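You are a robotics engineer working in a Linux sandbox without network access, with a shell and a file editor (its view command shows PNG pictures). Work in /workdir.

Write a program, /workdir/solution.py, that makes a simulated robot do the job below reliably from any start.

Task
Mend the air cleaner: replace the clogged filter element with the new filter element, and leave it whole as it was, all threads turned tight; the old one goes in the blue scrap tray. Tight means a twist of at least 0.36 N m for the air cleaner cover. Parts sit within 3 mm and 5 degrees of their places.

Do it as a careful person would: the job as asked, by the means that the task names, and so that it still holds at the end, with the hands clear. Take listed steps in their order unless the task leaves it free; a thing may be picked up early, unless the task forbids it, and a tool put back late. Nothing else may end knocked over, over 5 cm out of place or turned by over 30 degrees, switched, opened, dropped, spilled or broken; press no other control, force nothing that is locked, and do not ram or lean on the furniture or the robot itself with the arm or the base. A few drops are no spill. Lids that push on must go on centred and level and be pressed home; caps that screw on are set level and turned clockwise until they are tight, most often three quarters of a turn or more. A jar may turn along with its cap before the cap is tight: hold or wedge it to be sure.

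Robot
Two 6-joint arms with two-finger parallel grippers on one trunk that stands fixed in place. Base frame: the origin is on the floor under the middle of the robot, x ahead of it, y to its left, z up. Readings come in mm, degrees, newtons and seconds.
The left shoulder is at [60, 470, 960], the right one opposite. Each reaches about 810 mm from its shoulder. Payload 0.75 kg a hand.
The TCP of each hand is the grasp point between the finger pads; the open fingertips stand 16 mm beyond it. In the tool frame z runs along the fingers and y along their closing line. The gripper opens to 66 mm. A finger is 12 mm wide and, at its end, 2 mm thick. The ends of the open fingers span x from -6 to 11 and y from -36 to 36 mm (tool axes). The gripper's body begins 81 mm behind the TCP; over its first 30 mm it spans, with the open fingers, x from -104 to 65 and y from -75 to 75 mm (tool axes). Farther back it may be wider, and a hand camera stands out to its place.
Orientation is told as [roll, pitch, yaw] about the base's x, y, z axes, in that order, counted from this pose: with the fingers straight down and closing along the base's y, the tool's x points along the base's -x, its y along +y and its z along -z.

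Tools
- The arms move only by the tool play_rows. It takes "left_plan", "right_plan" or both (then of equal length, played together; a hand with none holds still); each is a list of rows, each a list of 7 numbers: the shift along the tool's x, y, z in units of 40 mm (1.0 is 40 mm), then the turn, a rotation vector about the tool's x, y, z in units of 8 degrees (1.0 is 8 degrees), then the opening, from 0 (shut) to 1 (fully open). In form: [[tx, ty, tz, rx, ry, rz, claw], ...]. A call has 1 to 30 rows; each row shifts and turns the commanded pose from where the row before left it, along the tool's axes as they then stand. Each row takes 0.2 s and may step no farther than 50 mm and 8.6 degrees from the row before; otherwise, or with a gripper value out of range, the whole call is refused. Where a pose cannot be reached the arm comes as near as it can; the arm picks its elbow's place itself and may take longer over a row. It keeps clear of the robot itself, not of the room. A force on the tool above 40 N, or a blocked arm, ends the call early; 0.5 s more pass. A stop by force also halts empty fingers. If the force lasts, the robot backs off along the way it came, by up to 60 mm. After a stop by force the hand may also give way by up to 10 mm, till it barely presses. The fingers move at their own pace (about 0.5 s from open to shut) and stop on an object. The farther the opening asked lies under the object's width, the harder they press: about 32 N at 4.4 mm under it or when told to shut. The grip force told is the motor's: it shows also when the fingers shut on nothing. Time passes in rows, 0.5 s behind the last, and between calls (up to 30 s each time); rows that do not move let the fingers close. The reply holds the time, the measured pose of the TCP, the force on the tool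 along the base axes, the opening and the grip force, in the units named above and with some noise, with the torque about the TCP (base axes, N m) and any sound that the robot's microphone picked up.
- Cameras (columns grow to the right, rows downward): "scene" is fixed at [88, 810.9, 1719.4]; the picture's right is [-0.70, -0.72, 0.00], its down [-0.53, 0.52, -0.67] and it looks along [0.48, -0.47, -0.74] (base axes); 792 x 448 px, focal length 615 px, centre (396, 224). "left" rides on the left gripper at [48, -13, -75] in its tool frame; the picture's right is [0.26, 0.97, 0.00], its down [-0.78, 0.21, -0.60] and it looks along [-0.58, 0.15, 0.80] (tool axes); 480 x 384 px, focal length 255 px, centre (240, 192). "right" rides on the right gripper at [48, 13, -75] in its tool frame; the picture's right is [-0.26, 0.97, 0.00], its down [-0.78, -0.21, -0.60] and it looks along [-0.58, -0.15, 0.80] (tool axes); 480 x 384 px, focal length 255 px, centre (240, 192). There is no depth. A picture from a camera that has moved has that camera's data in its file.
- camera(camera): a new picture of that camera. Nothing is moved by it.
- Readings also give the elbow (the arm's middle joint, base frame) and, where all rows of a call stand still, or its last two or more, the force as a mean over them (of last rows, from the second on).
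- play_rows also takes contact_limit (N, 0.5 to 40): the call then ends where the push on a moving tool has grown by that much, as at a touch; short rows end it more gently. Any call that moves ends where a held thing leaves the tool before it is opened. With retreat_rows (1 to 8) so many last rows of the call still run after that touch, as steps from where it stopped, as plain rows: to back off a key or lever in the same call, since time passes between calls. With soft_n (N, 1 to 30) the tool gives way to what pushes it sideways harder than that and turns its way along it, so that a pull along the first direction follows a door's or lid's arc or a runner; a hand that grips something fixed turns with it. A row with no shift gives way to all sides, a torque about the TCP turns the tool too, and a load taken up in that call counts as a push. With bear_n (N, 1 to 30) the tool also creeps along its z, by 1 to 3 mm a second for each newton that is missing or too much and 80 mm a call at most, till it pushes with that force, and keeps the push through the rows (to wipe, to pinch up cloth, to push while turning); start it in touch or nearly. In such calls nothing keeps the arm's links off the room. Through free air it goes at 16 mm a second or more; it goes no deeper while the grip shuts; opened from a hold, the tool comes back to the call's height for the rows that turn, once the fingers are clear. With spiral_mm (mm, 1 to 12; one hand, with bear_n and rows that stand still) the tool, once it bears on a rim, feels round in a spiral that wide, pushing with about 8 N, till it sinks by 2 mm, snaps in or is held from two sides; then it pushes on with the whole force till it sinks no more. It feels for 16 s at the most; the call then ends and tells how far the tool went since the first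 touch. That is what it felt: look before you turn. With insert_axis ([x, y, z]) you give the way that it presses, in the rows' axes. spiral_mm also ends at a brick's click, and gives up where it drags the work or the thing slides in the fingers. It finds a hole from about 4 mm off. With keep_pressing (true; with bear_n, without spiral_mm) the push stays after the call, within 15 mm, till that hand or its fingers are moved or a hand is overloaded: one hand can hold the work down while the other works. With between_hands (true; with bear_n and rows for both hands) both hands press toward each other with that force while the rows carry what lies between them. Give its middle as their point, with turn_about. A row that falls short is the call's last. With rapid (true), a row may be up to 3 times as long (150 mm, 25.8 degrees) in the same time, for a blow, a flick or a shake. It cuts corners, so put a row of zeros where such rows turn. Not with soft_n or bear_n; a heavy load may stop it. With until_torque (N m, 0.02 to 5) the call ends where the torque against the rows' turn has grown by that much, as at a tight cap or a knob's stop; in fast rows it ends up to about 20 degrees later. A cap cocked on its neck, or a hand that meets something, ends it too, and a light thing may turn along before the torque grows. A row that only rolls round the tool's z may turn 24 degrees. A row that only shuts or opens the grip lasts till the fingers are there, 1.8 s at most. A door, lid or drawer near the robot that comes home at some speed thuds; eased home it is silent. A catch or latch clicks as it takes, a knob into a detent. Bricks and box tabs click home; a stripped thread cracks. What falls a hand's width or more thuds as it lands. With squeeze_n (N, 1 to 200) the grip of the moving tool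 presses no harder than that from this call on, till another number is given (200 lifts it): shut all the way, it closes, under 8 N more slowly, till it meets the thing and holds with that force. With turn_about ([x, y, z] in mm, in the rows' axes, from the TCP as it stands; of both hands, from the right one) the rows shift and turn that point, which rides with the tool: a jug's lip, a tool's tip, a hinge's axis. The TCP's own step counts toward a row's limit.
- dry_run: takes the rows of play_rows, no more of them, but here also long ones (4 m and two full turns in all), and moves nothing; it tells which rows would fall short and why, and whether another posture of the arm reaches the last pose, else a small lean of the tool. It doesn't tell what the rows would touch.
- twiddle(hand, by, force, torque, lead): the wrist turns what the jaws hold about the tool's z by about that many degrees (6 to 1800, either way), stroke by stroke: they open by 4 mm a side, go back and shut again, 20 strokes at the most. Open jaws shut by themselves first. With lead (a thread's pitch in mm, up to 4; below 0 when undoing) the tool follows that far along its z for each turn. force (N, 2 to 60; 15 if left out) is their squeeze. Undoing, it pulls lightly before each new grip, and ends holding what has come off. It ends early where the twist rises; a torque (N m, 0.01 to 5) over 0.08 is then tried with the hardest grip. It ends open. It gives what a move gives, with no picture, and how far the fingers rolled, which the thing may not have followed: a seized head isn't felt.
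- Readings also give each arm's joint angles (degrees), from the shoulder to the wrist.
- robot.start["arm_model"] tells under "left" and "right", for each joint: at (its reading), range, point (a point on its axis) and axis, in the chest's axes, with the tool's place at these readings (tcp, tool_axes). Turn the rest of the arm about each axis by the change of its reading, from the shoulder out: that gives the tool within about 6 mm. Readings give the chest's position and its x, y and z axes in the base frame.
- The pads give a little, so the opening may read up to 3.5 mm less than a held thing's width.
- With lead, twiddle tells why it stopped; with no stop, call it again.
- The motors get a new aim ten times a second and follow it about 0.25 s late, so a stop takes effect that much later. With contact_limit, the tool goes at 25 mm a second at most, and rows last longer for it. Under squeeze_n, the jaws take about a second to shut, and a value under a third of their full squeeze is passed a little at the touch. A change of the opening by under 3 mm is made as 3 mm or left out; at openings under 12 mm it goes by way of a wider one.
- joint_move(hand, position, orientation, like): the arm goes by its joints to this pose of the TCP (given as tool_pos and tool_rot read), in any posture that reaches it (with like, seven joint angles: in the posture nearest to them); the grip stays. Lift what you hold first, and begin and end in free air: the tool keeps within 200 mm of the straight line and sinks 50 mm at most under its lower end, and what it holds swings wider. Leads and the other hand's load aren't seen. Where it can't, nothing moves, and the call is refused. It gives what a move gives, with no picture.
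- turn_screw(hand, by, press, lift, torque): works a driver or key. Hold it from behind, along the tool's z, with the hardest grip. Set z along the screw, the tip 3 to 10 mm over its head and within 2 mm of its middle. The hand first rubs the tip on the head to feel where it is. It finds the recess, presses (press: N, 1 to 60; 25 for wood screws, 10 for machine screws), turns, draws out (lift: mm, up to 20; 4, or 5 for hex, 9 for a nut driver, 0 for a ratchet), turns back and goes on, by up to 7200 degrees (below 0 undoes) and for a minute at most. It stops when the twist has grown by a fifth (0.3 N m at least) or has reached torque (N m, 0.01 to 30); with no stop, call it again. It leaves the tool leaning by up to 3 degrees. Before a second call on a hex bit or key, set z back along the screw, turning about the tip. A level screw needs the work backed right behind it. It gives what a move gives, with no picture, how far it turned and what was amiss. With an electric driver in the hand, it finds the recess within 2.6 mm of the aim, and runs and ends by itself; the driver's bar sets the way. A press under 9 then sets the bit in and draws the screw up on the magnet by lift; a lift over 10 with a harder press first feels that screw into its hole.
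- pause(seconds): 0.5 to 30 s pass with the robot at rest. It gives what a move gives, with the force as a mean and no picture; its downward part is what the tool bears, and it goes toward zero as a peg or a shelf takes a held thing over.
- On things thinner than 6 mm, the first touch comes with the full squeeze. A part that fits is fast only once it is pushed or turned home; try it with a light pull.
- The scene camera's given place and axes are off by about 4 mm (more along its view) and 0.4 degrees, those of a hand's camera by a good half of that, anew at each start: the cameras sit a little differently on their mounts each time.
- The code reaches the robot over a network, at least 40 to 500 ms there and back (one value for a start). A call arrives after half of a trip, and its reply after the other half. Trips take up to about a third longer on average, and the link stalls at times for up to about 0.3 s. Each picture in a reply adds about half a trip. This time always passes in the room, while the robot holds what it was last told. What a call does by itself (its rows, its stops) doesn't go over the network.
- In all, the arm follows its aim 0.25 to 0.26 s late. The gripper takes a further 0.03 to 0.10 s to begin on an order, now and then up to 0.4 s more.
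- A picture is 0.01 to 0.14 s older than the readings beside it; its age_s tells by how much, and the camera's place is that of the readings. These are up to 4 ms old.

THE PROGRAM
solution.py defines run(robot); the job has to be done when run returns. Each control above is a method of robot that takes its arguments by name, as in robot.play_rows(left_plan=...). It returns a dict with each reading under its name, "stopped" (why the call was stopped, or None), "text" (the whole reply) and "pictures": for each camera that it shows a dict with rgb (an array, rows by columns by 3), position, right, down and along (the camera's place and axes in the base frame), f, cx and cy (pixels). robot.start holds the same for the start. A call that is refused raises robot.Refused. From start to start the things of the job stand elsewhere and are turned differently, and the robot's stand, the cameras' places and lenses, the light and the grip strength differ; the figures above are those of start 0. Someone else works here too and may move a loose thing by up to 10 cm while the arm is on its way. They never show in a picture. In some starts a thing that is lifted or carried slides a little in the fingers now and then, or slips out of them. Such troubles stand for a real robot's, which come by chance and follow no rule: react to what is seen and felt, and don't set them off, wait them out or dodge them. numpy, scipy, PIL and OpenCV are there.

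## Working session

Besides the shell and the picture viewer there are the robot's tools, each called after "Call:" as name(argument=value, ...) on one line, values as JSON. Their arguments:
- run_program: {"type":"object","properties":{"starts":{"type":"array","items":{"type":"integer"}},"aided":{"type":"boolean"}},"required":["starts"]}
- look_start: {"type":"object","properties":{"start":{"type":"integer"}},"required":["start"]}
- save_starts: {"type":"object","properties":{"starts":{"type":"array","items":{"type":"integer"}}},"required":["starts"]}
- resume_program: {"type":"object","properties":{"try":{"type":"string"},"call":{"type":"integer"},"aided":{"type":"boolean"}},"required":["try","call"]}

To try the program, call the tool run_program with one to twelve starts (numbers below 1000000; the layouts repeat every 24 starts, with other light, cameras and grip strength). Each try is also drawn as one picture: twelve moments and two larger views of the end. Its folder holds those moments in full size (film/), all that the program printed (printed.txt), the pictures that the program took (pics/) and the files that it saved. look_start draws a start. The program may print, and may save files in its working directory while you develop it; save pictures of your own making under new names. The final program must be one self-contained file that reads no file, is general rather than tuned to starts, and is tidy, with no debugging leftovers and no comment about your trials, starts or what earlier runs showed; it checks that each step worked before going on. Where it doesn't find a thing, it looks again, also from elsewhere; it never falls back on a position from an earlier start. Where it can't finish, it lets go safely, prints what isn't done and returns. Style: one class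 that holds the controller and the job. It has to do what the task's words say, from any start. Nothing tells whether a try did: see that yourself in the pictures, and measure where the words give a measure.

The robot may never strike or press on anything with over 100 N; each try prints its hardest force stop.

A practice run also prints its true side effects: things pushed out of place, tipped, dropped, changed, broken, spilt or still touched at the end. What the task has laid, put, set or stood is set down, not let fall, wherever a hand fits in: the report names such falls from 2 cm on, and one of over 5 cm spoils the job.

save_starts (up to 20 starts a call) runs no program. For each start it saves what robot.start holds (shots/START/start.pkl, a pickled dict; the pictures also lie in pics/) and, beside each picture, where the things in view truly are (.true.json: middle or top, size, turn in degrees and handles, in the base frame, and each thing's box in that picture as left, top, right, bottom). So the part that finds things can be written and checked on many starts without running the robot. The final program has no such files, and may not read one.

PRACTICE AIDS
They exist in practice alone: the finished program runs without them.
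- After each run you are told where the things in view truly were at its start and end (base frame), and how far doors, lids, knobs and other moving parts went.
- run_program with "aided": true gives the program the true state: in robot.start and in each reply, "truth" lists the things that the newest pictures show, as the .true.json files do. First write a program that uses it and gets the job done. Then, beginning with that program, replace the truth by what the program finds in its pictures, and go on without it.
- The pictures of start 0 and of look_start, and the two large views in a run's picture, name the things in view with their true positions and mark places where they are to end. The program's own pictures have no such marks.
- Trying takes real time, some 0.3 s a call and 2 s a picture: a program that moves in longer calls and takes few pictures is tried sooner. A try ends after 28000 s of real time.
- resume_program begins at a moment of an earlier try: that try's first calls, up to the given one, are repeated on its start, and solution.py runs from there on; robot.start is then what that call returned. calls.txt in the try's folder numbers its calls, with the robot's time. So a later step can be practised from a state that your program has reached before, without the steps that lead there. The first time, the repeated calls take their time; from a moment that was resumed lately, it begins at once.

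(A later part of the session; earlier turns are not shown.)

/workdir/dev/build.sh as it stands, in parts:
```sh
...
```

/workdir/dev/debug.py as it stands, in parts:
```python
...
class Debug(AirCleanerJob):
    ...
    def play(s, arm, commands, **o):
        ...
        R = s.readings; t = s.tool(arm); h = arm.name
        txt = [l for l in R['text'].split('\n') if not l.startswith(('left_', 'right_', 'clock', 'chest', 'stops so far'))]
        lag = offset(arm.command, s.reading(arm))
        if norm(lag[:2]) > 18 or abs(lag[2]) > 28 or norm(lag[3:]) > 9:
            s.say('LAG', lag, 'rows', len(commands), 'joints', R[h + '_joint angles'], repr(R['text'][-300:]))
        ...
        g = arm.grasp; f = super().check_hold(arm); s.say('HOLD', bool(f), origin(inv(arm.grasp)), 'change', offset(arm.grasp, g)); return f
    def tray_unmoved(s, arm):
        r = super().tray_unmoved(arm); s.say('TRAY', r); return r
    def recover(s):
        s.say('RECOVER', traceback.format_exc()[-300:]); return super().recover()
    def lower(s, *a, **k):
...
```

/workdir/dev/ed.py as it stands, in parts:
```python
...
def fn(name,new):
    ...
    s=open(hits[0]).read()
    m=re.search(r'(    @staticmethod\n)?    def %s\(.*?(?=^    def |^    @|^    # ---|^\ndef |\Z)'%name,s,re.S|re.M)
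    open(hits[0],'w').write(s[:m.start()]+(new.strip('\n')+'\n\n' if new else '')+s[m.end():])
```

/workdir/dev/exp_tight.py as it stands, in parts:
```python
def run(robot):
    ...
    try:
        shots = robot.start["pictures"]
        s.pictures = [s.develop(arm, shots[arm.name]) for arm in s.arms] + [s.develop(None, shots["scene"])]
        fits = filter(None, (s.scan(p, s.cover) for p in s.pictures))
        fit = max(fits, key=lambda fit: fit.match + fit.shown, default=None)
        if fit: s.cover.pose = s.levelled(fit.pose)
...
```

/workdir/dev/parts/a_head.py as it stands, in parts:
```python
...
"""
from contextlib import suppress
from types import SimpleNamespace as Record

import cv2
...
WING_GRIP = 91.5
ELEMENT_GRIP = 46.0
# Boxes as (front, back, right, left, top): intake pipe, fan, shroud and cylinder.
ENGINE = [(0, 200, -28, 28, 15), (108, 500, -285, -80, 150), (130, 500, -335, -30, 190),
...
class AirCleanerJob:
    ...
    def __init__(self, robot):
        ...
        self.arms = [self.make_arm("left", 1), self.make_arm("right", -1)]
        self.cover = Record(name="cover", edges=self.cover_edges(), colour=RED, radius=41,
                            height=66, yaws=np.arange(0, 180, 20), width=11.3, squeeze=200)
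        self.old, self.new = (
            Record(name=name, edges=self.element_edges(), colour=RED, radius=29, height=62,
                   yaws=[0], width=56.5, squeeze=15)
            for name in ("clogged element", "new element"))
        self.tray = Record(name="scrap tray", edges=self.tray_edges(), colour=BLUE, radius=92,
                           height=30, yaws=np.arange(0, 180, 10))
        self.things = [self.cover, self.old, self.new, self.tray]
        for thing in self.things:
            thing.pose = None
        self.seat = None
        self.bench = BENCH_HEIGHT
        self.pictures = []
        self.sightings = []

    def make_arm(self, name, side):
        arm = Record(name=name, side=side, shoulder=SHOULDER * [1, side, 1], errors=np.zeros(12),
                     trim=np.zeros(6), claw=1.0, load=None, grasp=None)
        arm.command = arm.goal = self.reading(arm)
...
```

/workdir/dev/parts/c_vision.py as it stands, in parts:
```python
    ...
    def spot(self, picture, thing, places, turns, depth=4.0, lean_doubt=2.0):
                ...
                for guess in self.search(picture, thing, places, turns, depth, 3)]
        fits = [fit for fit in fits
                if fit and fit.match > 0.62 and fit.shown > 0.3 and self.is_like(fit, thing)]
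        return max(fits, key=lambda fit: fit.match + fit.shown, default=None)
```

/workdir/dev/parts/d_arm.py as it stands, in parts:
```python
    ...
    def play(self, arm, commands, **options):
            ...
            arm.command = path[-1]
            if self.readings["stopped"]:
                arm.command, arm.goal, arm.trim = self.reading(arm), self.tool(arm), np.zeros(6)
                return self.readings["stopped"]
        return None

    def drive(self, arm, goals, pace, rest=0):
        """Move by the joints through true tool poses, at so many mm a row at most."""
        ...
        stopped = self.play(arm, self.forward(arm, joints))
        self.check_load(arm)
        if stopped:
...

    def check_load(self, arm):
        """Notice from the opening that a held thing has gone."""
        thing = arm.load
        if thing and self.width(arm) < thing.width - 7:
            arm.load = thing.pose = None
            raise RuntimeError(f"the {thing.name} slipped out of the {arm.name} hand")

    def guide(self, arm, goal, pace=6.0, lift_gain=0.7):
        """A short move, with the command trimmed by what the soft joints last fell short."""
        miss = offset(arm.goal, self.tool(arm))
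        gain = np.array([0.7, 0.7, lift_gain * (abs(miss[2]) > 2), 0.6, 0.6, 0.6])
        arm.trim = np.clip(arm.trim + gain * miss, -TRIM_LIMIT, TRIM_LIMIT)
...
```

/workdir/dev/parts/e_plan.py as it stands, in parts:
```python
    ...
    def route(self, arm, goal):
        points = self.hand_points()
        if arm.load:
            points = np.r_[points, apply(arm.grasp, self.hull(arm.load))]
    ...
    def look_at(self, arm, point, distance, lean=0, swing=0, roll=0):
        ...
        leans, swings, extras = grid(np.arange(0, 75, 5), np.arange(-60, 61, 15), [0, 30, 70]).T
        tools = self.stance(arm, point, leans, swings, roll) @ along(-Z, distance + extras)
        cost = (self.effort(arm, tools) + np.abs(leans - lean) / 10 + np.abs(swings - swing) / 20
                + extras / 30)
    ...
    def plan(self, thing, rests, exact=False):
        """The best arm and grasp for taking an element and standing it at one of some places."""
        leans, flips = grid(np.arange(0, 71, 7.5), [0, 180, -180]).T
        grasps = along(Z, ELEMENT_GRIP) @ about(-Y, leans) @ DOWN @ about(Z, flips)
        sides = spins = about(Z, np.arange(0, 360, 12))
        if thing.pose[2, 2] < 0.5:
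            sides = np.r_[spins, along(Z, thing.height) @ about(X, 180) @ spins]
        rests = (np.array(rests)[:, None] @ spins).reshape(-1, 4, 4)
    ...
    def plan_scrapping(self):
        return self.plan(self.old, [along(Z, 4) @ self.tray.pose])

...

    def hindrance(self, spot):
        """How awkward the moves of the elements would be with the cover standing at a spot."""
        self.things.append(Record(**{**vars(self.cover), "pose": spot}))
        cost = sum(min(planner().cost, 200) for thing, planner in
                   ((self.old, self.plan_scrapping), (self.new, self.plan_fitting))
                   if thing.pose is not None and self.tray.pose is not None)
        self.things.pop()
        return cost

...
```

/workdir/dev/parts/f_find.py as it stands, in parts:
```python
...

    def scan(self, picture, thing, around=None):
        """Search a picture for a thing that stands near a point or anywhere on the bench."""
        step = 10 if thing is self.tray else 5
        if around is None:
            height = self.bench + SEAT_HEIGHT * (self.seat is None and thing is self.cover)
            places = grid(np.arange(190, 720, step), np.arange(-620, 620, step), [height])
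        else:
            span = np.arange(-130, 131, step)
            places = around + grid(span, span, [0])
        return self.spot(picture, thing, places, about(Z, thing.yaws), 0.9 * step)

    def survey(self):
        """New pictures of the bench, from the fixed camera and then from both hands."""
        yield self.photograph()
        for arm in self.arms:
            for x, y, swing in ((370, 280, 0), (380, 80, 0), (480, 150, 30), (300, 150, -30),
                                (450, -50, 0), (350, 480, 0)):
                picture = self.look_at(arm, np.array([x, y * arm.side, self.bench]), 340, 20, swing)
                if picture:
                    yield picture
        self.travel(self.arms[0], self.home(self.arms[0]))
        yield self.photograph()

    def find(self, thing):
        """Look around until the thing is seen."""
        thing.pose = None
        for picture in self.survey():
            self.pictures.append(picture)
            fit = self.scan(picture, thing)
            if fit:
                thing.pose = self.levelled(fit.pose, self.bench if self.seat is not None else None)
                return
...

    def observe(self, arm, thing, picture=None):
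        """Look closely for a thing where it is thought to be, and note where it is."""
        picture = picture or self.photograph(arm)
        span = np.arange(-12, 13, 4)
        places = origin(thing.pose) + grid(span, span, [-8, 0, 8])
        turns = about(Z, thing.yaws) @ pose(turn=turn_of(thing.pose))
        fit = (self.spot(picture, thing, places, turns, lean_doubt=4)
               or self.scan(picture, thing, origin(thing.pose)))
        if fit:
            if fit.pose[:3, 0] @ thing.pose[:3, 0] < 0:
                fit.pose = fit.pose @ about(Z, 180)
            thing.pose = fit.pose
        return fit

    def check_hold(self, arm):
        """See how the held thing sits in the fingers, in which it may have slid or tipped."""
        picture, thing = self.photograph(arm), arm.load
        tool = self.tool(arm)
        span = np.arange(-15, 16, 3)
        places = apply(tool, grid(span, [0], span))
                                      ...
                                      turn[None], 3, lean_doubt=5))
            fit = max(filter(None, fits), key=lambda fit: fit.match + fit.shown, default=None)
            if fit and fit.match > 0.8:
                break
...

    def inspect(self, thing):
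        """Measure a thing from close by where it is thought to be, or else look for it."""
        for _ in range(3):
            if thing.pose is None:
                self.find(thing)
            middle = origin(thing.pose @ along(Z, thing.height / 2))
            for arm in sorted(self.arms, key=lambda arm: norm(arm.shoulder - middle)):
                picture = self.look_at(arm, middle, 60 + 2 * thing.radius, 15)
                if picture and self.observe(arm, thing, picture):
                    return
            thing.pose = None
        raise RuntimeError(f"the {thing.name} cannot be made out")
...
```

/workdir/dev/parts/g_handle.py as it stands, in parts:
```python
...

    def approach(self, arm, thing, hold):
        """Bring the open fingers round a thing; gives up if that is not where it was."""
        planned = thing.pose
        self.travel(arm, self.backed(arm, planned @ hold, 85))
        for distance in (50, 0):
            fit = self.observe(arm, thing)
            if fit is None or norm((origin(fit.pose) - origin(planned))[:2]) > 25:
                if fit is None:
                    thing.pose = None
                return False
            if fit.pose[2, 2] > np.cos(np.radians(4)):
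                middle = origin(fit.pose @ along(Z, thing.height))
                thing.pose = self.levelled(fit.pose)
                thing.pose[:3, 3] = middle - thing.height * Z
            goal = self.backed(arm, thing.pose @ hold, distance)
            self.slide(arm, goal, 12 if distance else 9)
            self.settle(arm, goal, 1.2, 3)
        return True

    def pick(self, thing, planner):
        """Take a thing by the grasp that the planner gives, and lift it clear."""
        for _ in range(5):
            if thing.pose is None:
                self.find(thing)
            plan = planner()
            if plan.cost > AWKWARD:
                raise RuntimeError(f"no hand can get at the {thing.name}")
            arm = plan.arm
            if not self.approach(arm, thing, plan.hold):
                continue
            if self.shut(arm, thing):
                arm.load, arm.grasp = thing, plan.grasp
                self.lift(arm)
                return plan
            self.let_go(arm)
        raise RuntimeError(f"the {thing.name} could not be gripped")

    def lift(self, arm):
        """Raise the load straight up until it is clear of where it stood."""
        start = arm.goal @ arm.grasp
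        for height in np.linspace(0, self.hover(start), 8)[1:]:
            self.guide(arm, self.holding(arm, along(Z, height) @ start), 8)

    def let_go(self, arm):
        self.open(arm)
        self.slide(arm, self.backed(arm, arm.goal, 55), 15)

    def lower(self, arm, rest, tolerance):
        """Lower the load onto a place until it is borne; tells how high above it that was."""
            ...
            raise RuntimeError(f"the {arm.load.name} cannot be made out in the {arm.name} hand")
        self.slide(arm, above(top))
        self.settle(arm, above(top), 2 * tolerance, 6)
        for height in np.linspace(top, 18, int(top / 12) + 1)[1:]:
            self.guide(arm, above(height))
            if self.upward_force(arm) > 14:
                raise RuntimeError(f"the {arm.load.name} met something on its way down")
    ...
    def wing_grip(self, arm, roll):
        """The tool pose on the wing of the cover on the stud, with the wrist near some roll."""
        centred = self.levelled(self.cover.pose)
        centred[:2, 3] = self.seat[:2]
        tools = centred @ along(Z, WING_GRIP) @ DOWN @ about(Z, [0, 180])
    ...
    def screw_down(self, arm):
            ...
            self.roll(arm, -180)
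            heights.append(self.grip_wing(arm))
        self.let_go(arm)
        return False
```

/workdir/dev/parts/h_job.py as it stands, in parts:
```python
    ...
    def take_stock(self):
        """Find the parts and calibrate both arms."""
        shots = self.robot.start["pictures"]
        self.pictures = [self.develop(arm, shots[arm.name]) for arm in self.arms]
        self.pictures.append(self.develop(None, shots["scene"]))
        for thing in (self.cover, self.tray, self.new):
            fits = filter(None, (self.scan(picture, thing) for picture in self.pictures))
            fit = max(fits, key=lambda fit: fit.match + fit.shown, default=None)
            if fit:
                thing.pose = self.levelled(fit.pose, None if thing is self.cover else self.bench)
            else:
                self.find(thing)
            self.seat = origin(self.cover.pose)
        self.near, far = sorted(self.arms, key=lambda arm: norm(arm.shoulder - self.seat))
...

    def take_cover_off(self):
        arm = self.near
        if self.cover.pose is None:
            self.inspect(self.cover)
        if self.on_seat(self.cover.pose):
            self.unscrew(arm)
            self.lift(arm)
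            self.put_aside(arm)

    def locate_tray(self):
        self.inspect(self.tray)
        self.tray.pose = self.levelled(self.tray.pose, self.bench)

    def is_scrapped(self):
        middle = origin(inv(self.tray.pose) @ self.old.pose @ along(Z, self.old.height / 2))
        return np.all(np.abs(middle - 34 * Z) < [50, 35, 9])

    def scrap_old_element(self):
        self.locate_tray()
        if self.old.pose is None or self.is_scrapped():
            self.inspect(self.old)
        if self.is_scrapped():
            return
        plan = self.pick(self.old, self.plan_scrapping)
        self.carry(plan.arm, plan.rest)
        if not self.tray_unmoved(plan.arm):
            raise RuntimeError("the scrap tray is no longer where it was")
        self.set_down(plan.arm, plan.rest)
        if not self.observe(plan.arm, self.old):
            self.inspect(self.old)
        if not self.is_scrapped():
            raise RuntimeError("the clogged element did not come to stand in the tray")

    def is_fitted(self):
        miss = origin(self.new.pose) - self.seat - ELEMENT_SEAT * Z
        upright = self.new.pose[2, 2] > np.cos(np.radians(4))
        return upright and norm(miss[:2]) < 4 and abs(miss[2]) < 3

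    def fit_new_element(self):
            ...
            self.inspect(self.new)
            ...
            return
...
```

View /workdir/dev/a.jpg

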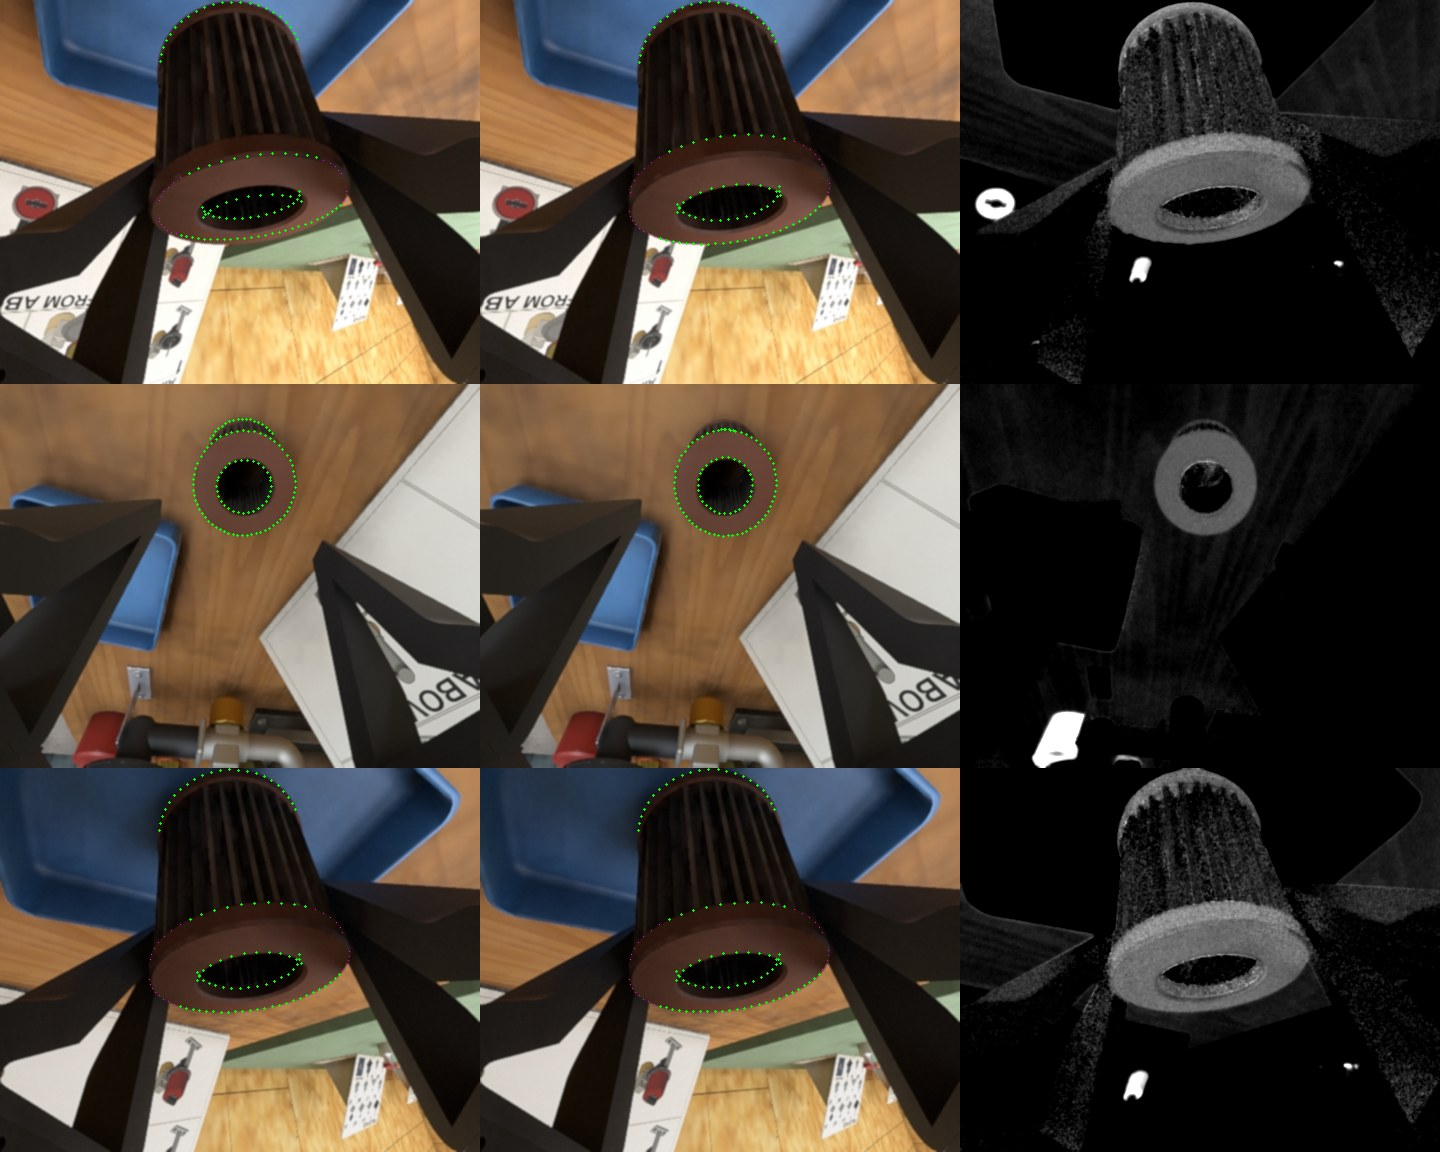

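```bash
cd /workdir; python - <<'EOF'
import sys; sys.path.insert(0,'/workdir/dev')
from ed import *
# --- sync
sub('''            if self.readings["stopped"]:
                arm.command, arm.goal, arm.trim = self.reading(arm), self.tool(arm), np.zeros(6)
                return self.readings["stopped"]
''','''            stopped = self.readings["stopped"] or next(
                (line for line in self.readings["text"].splitlines() if "short by" in line), None)
            if stopped:
                arm.command, arm.goal, arm.trim = self.reading(arm), self.tool(arm), np.zeros(6)
                arm.adrift = True
                return stopped
''')
sub('''    def drive(self''','''    def anchor(self, arm):
        """After a stop the commanded pose is known only roughly; set it to where the tool is."""
        position, orientation, joints = (self.readings[f"{arm.name}_{what}"]
                                         for what in ("tool_pos", "tool_rot", "joint angles"))
        arm.command, arm.adrift = self.reading(arm), False
        with suppress(self.robot.Refused):
            self.readings = self.robot.joint_move(hand=arm.name, position=position,
                                                  orientation=orientation, like=joints)

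    def drive(self''')
sub("claw=1.0, load=None, grasp=None)","claw=1.0, load=None, grasp=None, adrift=False)")
sub('''        points = self.hand_points()
        if arm.load:''','''        if arm.adrift:
            self.anchor(arm)
        points = self.hand_points()
        if arm.load:''')
fn("check_load",'''
    def check_load(self, arm):
        """Notice from the opening that a held thing has gone, most likely straight down."""
        thing = arm.load
        if thing and self.width(arm) < thing.width - 7:
            x, y, _ = origin(self.tool(arm) @ arm.grasp)
            over_seat = norm(self.seat[:2] - [x, y]) < 25
            thing.pose = pose([x, y, self.seat[2] if over_seat else self.bench])
            arm.load, thing.lost = None, True
            raise RuntimeError(f"the {thing.name} slipped out of the {arm.name} hand")
''')
sub("            thing.pose = None\n        self.seat = None","            thing.pose, thing.lost = None, False\n        self.seat = None")
# --- aim
sub("""        tools = self.stance(arm, point, leans, swings, roll) @ along(-Z, distance + extras)
""","""        aim = np.outer(distance + extras, [-0.3, 0, 1]) + 25 * X
        tools = self.stance(arm, point, leans, swings, roll) @ pose(-aim)
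""")
# --- finding
fn("scan",'''
    def scan(self, picture, thing, around=None):
        """Search a picture for a thing, standing or lying, near a point or all over the bench."""
        step = 10 if thing is self.tray else 5
        places = grid(np.arange(190, 720, step), np.arange(-620, 620, step), [self.bench])
        if around is not None:
            places = places[norm((places - around)[:, :2], axis=1) < 150]
        upright, raised = about(Z, thing.yaws), places + SEAT_HEIGHT * Z
        if self.seat is None:
            ways = [(raised, upright)]
        else:
            ways = [(places, upright)]
            if thing is not self.tray:
                ways.append((raised[norm(raised - self.seat, axis=1) < 45], upright))
            if thing in (self.old, self.new):
                ways.append((places + thing.radius * Z,
                             about(Z, np.arange(0, 180, 12)) @ about(Y, 90)))
        for places, turns in ways:
            fit = len(places) and self.spot(picture, thing, places, turns, 0.9 * step)
            if not fit:
                continue
            sight = origin(fit.pose) - origin(self.eye(picture))
            miss = places[0, 2] - fit.pose[2, 3]
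            if abs(miss) < 15 + 0.04 * norm(sight):
                if norm(sight) > 350:
                    fit.pose[:3, 3] += sight * miss / sight[2]
                return fit
        return None
''')
fn("find",'''
    def glimpses(self, thing):
        """Poses at which the thing seems to be, in one new picture after the other."""
        for picture in self.survey():
            self.pictures.append(picture)
            fit = self.scan(picture, thing)
            if fit:
                yield fit.pose
        raise RuntimeError(f"the {thing.name} is nowhere to be seen")
''')
fn("levelled",'''
    @staticmethod
    def levelled(place, height=0.0):
        """The upright pose with the same heading and the same point at a height on its axis."""
        heading = np.degrees(np.arctan2(place[1, 0], place[0, 0]))
        return pose(origin(place @ along(Z, height)) - height * Z, heading * Z)
''')
fn("observe",'''
    def observe(self, arm, thing, picture=None):
        """Look closely for a thing where it is thought to be, and note where it is."""
        picture = picture or self.photograph(arm)
        span = np.arange(-12, 13, 4)
        places = origin(thing.pose) + grid(span, span, [-8, 0, 8])
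        turns = about(Z, thing.yaws) @ pose(turn=turn_of(thing.pose))
        fit = self.spot(picture, thing, places, turns, lean_doubt=4)
        if not fit or fit.match < 0.75:
            fit = self.best([fit, self.scan(picture, thing, origin(thing.pose))])
        thing.lost = not fit
        if fit:
            if fit.pose[:3, 0] @ thing.pose[:3, 0] < 0:
                fit.pose = fit.pose @ about(Z, 180)
            # Seen from above, a top's place is much surer than a slight lean.
            upright = fit.pose[2, 2] > np.cos(np.radians(10))
            thing.pose = self.levelled(fit.pose, thing.height) if upright else fit.pose
        return fit
''')
sub('''        fits = [fit for fit in fits
                if fit and fit.match > 0.62 and fit.shown > 0.3 and self.is_like(fit, thing)]
        return max(fits, key=lambda fit: fit.match + fit.shown, default=None)
''','''        return self.best(fit for fit in fits if fit and fit.match > 0.62 and fit.shown > 0.3
                         and self.is_like(fit, thing))

    @staticmethod
    def best(fits):
        return max(filter(None, fits), key=lambda fit: fit.match + fit.shown, default=None)
''')
sub("fit = max(filter(None, fits), key=lambda fit: fit.match + fit.shown, default=None)\n            if fit and fit.match > 0.8:","fit = self.best(fits)\n            if fit and fit.match > 0.75:")
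fn("inspect",'''
    def inspect(self, thing):
        """Measure a thing from close by: where it was last, or else wherever it is glimpsed."""
        for guess in chain([thing.pose], self.glimpses(thing)):
            thing.pose = guess
            middle = origin(guess @ along(Z, thing.height / 2))
            for arm in sorted(self.arms, key=lambda arm: norm(arm.shoulder - middle)):
                picture = self.look_at(arm, middle, 90 + 1.6 * thing.radius, 15)
                if picture and self.observe(arm, thing, picture):
                    return
''')
sub("from contextlib import suppress\n","from contextlib import suppress\nfrom itertools import chain\n")
sub('''            fits = filter(None, (self.scan(picture, thing) for picture in self.pictures))
            fit = max(fits, key=lambda fit: fit.match + fit.shown, default=None)
            if fit:
                thing.pose = self.levelled(fit.pose, None if thing is self.cover else self.bench)
            else:
                self.find(thing)
''','''            fit = self.best(self.scan(picture, thing) for picture in self.pictures)
            thing.pose = fit.pose if fit else next(self.glimpses(thing))
''')
sub('''        self.pictures = [self.develop(arm, shots[arm.name]) for arm in self.arms]
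        self.pictures.append(self.develop(None, shots["scene"]))
''','')
sub('''        shots = self.robot.start["pictures"]
''','')
sub('''        self.pictures = []
''','''        shots = robot.start["pictures"]
        self.pictures = [self.develop(arm, shots[arm.name]) for arm in self.arms]
        self.pictures.append(self.develop(None, shots["scene"]))
''')
sub('''        for thing in (self.cover, self.tray, self.new):
''','''        self.seat, self.sightings = None, []
        for thing in (self.cover, self.tray, self.new):
''')
fn("approach",'''
    def approach(self, arm, thing, hold):
        """Bring the open fingers round a thing; gives up if that is not where it was."""
        planned = thing.pose
        self.travel(arm, self.backed(arm, planned @ hold, 85))
        for distance in (50, 0):
            if not self.observe(arm, thing):
                return False
            change = offset(thing.pose @ hold, planned @ hold)
            if norm(change[:2]) > 25 or norm(change[3:]) > 15:
                if thing.pose[2, 2] > 0.5 or norm(np.cross(thing.pose[:3, 2], planned[:3, 2])) > 0.2:
                    return False
            goal = self.backed(arm, thing.pose @ hold, distance)
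            self.slide(arm, goal, 12 if distance else 9)
            self.settle(arm, goal, 1.2, 3)
        return True
'''.replace('''            change = offset(thing.pose @ hold, planned @ hold)
            if norm(change[:2]) > 25 or norm(change[3:]) > 15:
                if thing.pose[2, 2] > 0.5 or norm(np.cross(thing.pose[:3, 2], planned[:3, 2])) > 0.2:
                    return False
''','''            change = offset(thing.pose @ hold, planned @ hold)
            if norm(change[:3]) > 28 or norm(change[3:]) > 15:
                return False
'''))
sub('''            if fit.pose[:3, 0] @ thing.pose[:3, 0] < 0:
                fit.pose = fit.pose @ about(Z, 180)
''','''            alike = fit.pose @ about(Z, np.arange(0, 360, thing.symmetry))
            fit.pose = alike[np.argmax(alike[:, :3, 0] @ thing.pose[:3, 0])]
''')
sub('''        self.cover = Record(name="cover", edges=self.cover_edges(), colour=RED, radius=41,
                            height=66, yaws=np.arange(0, 180, 20), width=11.3, squeeze=200)
        self.old, self.new = (
            Record(name=name, edges=self.element_edges(), colour=RED, radius=29, height=62,
                   yaws=[0], width=56.5, squeeze=15)
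            for name in ("clogged element", "new element"))
        self.tray = Record(name="scrap tray", edges=self.tray_edges(), colour=BLUE, radius=92,
                           height=30, yaws=np.arange(0, 180, 10))
''','''        self.cover = Record(name="cover", edges=self.cover_edges(), colour=RED, radius=41,
                            height=66, symmetry=180, yaws=np.arange(0, 180, 20),
                            grip=WING_GRIP, width=11.3, squeeze=200)
        self.old, self.new = (
            Record(name=name, edges=self.element_edges(), colour=RED, radius=29, height=62,
                   symmetry=6, yaws=[0], grip=46.0, width=56.5, squeeze=15)
            for name in ("clogged element", "new element"))
        self.tray = Record(name="scrap tray", edges=self.tray_edges(), colour=BLUE, radius=92,
                           height=30, symmetry=180, yaws=np.arange(0, 180, 10))
''')
sub("ELEMENT_GRIP = 46.0\n","")
sub("if thing in (self.old, self.new):","if thing is self.old or thing is self.new:")
sub('''        """The best arm and grasp for taking an element and standing it at one of some places."""''','''        """The best arm and grasp for taking a thing and standing it at one of some places."""''')
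sub('''        grasps = along(Z, ELEMENT_GRIP) @ about(-Y, leans) @ DOWN @ about(Z, flips)
        sides = spins = about(Z, np.arange(0, 360, 12))
        if thing.pose[2, 2] < 0.5:
''','''        grasps = along(Z, thing.grip) @ about(-Y, leans) @ DOWN @ about(Z, flips)
        sides = spins = about(Z, np.arange(0, 360, 12))
        if thing is self.cover:
            sides = about(Z, [0, 180])
        elif thing.pose[2, 2] < 0.5:
''')
fn("plan_relay",'''
    def plan_relay(self, thing, planner):
        """How to stand a thing at a spot from which the planner can take it on."""
        place, plans = thing.pose, []
        for spot, cost in self.free_spots(thing, self.arms):
            plans.append(self.plan(thing, [spot]))
            thing.pose = spot
            plans[-1].cost = (plans[-1].cost + planner().cost + cost) / 2
            thing.pose = place
        return min(plans, key=lambda plan: plan.cost)
''')
fn("hindrance",'''
    def hindrance(self, spot):
        """How awkward the moves of the elements would be with the cover standing at a spot."""
        self.things.append(Record(**{**vars(self.cover), "pose": spot}))
        cost = min(self.plan_scrapping().cost, 200) + min(self.plan_fitting().cost, 200)
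        self.things.pop()
        return cost
''')
fn("pick",'''
    def pick(self, thing, planner):
        """Take a thing by the grasp that the planner gives, and lift it clear.

        Where the planner has no good grasp, the thing is first stood at a handier place.
        """
        for _ in range(6):
            if thing.lost:
                self.inspect(thing)
            plan = planner()
            relayed = plan.cost > AWKWARD
            if relayed:
                plan = self.plan_relay(thing, planner)
            if plan.cost > AWKWARD:
                raise RuntimeError(f"no hand can get at the {thing.name}")
            arm = plan.arm
            if not self.approach(arm, thing, plan.hold):
                continue
            if not self.shut(arm, thing):
                self.let_go(arm)
                continue
            arm.load, arm.grasp = thing, plan.grasp
            self.lift(arm)
            if not relayed:
                return plan
            self.carry(arm, plan.rest)
            self.set_down(arm, plan.rest)
        raise RuntimeError(f"the {thing.name} could not be gripped")
''')
sub('''                    self.let_go(arm)
                    return abs(self.gauge_cover(arm)) < 2
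''','''                    self.open(arm)
                    return self.gauge_cover(arm) < 2
''')
sub('''            heights.append(self.grip_wing(arm))
        self.let_go(arm)
        return False''','''            heights.append(self.grip_wing(arm))
        return False''')
sub('''        if not self.screw_down(arm):
''','''        tight = self.screw_down(arm)
        self.let_go(arm)
        if not tight:
''')
fn("take_cover_off",'''
    def take_cover_off(self):
        if self.cover.lost:
            self.inspect(self.cover)
        if self.on_seat(self.cover.pose):
            self.unscrew(self.near)
            self.lift(self.near)
        else:
            self.pick(self.cover, self.plan_cover)
        self.put_aside(self.near)
''')
fn("locate_tray","")
fn("scrap_old_element",'''
    def scrap_old_element(self):
        self.inspect(self.tray)
        if self.old.lost or self.is_scrapped():
            self.inspect(self.old)
        if self.is_scrapped():
            return
        plan = self.pick(self.old, self.plan_scrapping)
        self.carry(plan.arm, plan.rest)
        if not self.tray_unmoved(plan.arm):
            raise RuntimeError("the scrap tray is no longer where it was")
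        self.set_down(plan.arm, plan.rest)
        if not self.observe(plan.arm, self.old):
            self.inspect(self.old)
        if not self.is_scrapped():
            raise RuntimeError("the clogged element did not come to stand in the tray")
''')
sub("return self.plan(self.old, [along(Z, 4) @ self.tray.pose])","return self.plan(self.old, [pose([*self.tray.pose[:2, 3], self.bench + 4])])")
fn("is_scrapped",'''
    def is_scrapped(self):
        middle = self.old.pose @ along(Z, self.old.height / 2)
        across = np.abs(origin(inv(self.tray.pose) @ middle)[:2])
        return np.all(across < [50, 35]) and middle[2, 3] < self.bench + 44
''')
fn("is_fitted",'''
    def is_fitted(self):
        miss = origin(self.new.pose) - self.seat - ELEMENT_SEAT * Z
        return self.new.pose[2, 2] > 0.99 and norm(miss[:2]) < 4 and abs(miss[2]) < 2.7
''')
fn("fit_new_element",'''
    def fit_new_element(self):
        if self.new.lost or self.on_seat(self.new.pose):
            self.inspect(self.new)
        if self.is_fitted():
            return
        plan = self.pick(self.new, self.plan_fitting)
        self.carry(plan.arm, plan.rest)
        self.set_down(plan.arm, plan.rest, 0.7)
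        if not self.observe(plan.arm, self.new):
            self.inspect(self.new)
        if not self.is_fitted():
            raise RuntimeError("the new element does not sit flat on its seat")
''')
sub('''        if self.cover.pose is not None and self.on_seat(self.cover.pose):
''','''        if self.cover.lost:
            self.inspect(self.cover)
        if self.on_seat(self.cover.pose):
''')
sub("centred = self.levelled(self.cover.pose)\n","centred = self.levelled(self.cover.pose, self.cover.height)\n")
sub('''        self.slide(arm, above(top))
        self.settle(arm, above(top), 2 * tolerance, 6)
''','''        self.slide(arm, above(top))
        self.settle(arm, above(top), 2 * tolerance, 6)
        if norm(offset(above(top), self.tool(arm))[:2]) > 8:
            raise RuntimeError(f"the {arm.name} arm does not get the {arm.load.name} over its place")
''')
sub('''            self.settle(arm, goal, 1.2, 3)
        return True''','''            self.settle(arm, goal, 1.2, 3)
            if norm(offset(goal, self.tool(arm))[:3]) > 10:
                raise RuntimeError(f"the {arm.name} arm does not get to the {thing.name}")
        return True''')
# debug
sub("    def tray_unmoved(s, arm):","""    def anchor(s, arm):
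        super().anchor(arm); s.n += 1; s.say('ANCHOR', s.n)
    def tray_unmoved(s, arm):""")
sub("not l.startswith(('left_', 'right_', 'clock', 'chest', 'stops so far'))]","not l.startswith(('left_', 'right_', 'clock', 'chest', 'stops so far')) and 'joints allow' not in l]")
sub("if norm(lag[:2]) > 18 or abs(lag[2]) > 28 or norm(lag[3:]) > 9:","if norm(lag[:2]) > 18 or abs(lag[2]) > 28 or norm(lag[3:]) > 9 or (r and 'short by' in r and len(commands) > 1):")
sub("s.say('RECOVER', traceback.format_exc()[-300:]); return super().recover()","s.say('STEP', s.steps[0].__name__); return super().recover()")
EOF
sed -i 's/q2=J.plan_relay()/q2=J.plan_relay(J.new,J.plan_fitting)/' dev/tp.py
cat > dev/td.py <<'EOF'
exec(open('/workdir/dev/tv.py').read())
for n in range(int(sys.argv[1]),int(sys.argv[2])):
    J=job(n); T=truth(n); t=time.time(); out=[]
    for th,k in ((J.cover,'cover'),(J.tray,'tray'),(J.new,'new')):
        fs=[J.scan(p,th) for p in J.pictures]; f=J.best(fs)
        out.append('%s %s %s'%(k,''.join('-' if not x else 'x' if norm(origin(x.pose)-T[k])<45 else '!' for x in fs), f and origin(f.pose)-T[k]))
        if th is J.cover: J.seat=origin(f.pose) if f else T[k]
    print(n,' | '.join(out),'%.1fs'%(time.time()-t),flush=True)
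EOF
dev/build.sh; (python dev/td.py 0 20 > /tmp/a.txt 2>&1 &) ; python dev/td.py 20 40 > /tmp/b.txt 2>&1; sleep 8; cat /tmp/a.txt /tmp/b.txt
```

```text
1298 solution.py
0 cover x-x [24.   3.1  0. ] | tray x-x [-9.7  1.   0. ] | new --x [-13.5  10.9   0. ] 20.5s
1 cover x-x [-12.3   3.2   0. ] | tray x-x [-8.2 -0.7  0. ] | new -xx [ 2.6 14.8  0. ] 16.1s
2 cover -x- [ 1.6  6.2 -1.3] | tray x-x [19.5 -4.7  0. ] | new x-x [ 5.4 -9.8  0. ] 16.4s
3 cover --x [ 4.7 10.8  0. ] | tray x-x [2.5 7.7 0. ] | new xxx [-40.1  17.7   0. ] 10.9s
4 cover x-x [-19.1  -2.9   0. ] | tray x-x [-19.6   0.7   0. ] | new --x [-19.2  -4.9   0. ] 20.1s
5 cover --x [-3.3 -4.1  0. ] | tray x-- [ 0.5 15.5  0. ] | new -xx [-5.  -5.4  0. ] 15.6s
6 cover -xx [-17.2   0.6   0. ] | tray x-x [-14.7  -5.6   0. ] | new -xx [  5.8 -19.1   0. ] 15.8s
7 cover --x [-12.6  -4.2   0. ] | tray x-x [18.1 33.4  0. ] | new !xx [-4.8 14.   0. ] 11.1s
8 cover x-x [-24.2   3.4   0. ] | tray x-x [-19.8   0.9   0. ] | new !x- [9.5 5.5 0. ] 20.8s
9 cover x-x [14.5  1.2  0. ] | tray xx- [-12.8 -13.9   0. ] | new -xx [14.   0.3  0. ] 15.7s
10 cover --x [-3.9 -0.6  0. ] | tray x-x [22.1  0.3  0. ] | new -xx [28.5  1.   0. ] 16.1s
11 cover x-x [-24.3 -30.7   0. ] | tray !!x [ 4.5 -0.3  0. ] | new -x- [ 13.2 -14.7   0. ] 20.6s
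12 cover --- None | tray x-x [ 4.2 -8.1  0. ] | new -xx [-15.8  14.5   0. ] 16.0s
13 cover x-x [-12.9   2.7  -3.7] | tray x-x [ 9.9 10.1  0. ] | new -xx [7.8 8.9 0. ] 16.2s
14 cover x-x [ 5.2 -5.8  0. ] | tray x-x [-28.8   9.8   0. ] | new -xx [ 4.6 -5.4  0. ] 15.3s
15 cover --x [-4.3 -2.2  0. ] | tray x-x [11.8  3.8  0. ] | new -xx [-6.1  0.1  0. ] 15.9s
16 cover --x [-1.4  8.2  0. ] | tray x-- [ 9.4 10.8  0. ] | new -xx [0.4 5.5 0. ] 15.5s
17 cover --x [4.4 8.1 0. ] | tray x-x [-37.6  -9.9   0. ] | new xx- [-31.6  -9.8   0. ] 15.9s
18 cover -xx [4.4 3.8 0. ] | tray x-x [6.3 6.3 0. ] | new xxx [ 4.9 -3.1  0. ] 11.1s
19 cover --x [ 1.5 11.6  0. ] | tray x!x [19.9  4.7  0. ] | new xxx [1.6 9.1 0. ] 11.2s
20 cover x-x [-0.7 16.4  0. ] | tray x-x [4.5 7.7 0. ] | new -xx [-18.   -5.3   0. ] 16.5s
21 cover --x [2.9 6.1 0. ] | tray xxx [-4.6 -9.   0. ] | new -xx [-15.6 -11.9   0. ] 16.0s
22 cover -xx [5.3 6.1 0. ] | tray x-- [-10.2  -0.3   0. ] | new -!x [-20.6  44.    0. ] 16.3s
23 cover x-x [-5.2  4.1  0. ] | tray x-x [ -5.9 -27.1   0. ] | new -xx [-7.2  4.4  0. ] 15.8s
24 cover x-x [24.1  5.9  0. ] | tray x-x [ 5.1 -7.3  0. ] | new --x [ 6.8 -4.6  0. ] 20.0s
25 cover --x [-8.3  0.9  0. ] | tray x-x [-6.6 -5.3  0. ] | new --x [-9.6  6.9  0. ] 20.9s
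26 cover -xx [-0.   3.4  0. ] | tray x-x [16.7 -2.1  0. ] | new --x [-2.1  5.   0. ] 22.0s
27 cover --x [  5.2 -13.9   0. ] | tray x-x [ 4.9 19.9  0. ] | new x!x [-40.7  21.6   0. ] 11.5s
28 cover x-x [ 4.5 -6.9  0. ] | tray x-x [ 5. -4.  0.] | new -xx [ 4.2 -7.1  0. ] 14.9s
29 cover --x [-1.8  1.3  0. ] | tray x-- [-0.6 16.3  0. ] | new -xx [ 3.  13.4  0. ] 16.3s
30 cover xxx [ 0.4 -4.8  0. ] | tray x-x [-14.8  -6.2   0. ] | new -x- [  7.1 -18.3   0. ] 21.5s
31 cover x-x [ 2.6 25.2  0. ] | tray x-x [ 7.1 29.2  0. ] | new -xx [ 4.  10.1  0. ] 15.8s
32 cover x-x [8.6 1.7 0. ] | tray x-x [9.2 1.4 0. ] | new xxx [-33.1   9.8   0. ] 11.5s
33 cover x-x [ 4.3 -8.5  0. ] | tray x-x [-18.8 -19.8   0. ] | new -xx [  1.  -13.9   0. ] 16.1s
34 cover --x [-3.6  6.   0. ] | tray x-x [22.1 -1.2  0. ] | new -xx [26.2  1.8  0. ] 15.8s
35 cover x-x [-23.1 -28.1  10.7] | tray !-x [ 10.1 -17.4   0. ] | new -x- [ 16.7 -15.8   0. ] 21.8s
36 cover --x [ 7.3 -5.7  0. ] | tray x-x [ 8.2 -7.1  0. ] | new -xx [-10.1  22.2   0. ] 16.2s
37 cover x-x [-20.8   1.8   0. ] | tray x-x [4.5 5.6 0. ] | new -xx [13.   5.9  0. ] 16.4s
38 cover x-x [-4.5 -8.3  0. ] | tray x-x [-35.2  14.2   0. ] | new -xx [-9.4 -6.8  0. ] 14.7s
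39 cover --x [ -3.4 -14.2   0. ] | tray x-x [14.  5.  0.] | new -xx [-9.4 32.9  0. ] 10.3s
```

```bash
cd /workdir; ls; ls dev dev/parts runs | head -100; wc -l dev/parts/* solution.py
```

```text
__pycache__
dev
pics
runs
shots
solution.py
start0
dev:
a.jpg
b.jpg
base.py
build.sh
core0.py
debug.py
dims.py
ed.py
exp_tight.py
fitk.py
fr.py
kin.py
m0.jpg
m1.jpg
m2.jpg
m3.jpg
mont.py
ov.py
parts
rs.py
sfm.py
t.py
t2.py
td.py
tp.py
tv.py
vis0.py
z.py

dev/parts:
a_head.py
b_shapes.py
c_vision.py
d_arm.py
e_plan.py
f_find.py
g_handle.py
h_job.py

runs:
003_start1
004_start1
005_start1
006_start1
007_start1
008_start1
009_start1
010_start1
011_start1
012_start0
012_start13
012_start19
012_start2
012_start22
012_start4
013_start4
014_start4
   139 dev/parts/a_head.py
    59 dev/parts/b_shapes.py
   192 dev/parts/c_vision.py
   143 dev/parts/d_arm.py
   217 dev/parts/e_plan.py
   175 dev/parts/f_find.py
   190 dev/parts/g_handle.py
   122 dev/parts/h_job.py
  1298 solution.py
  2535 total
```

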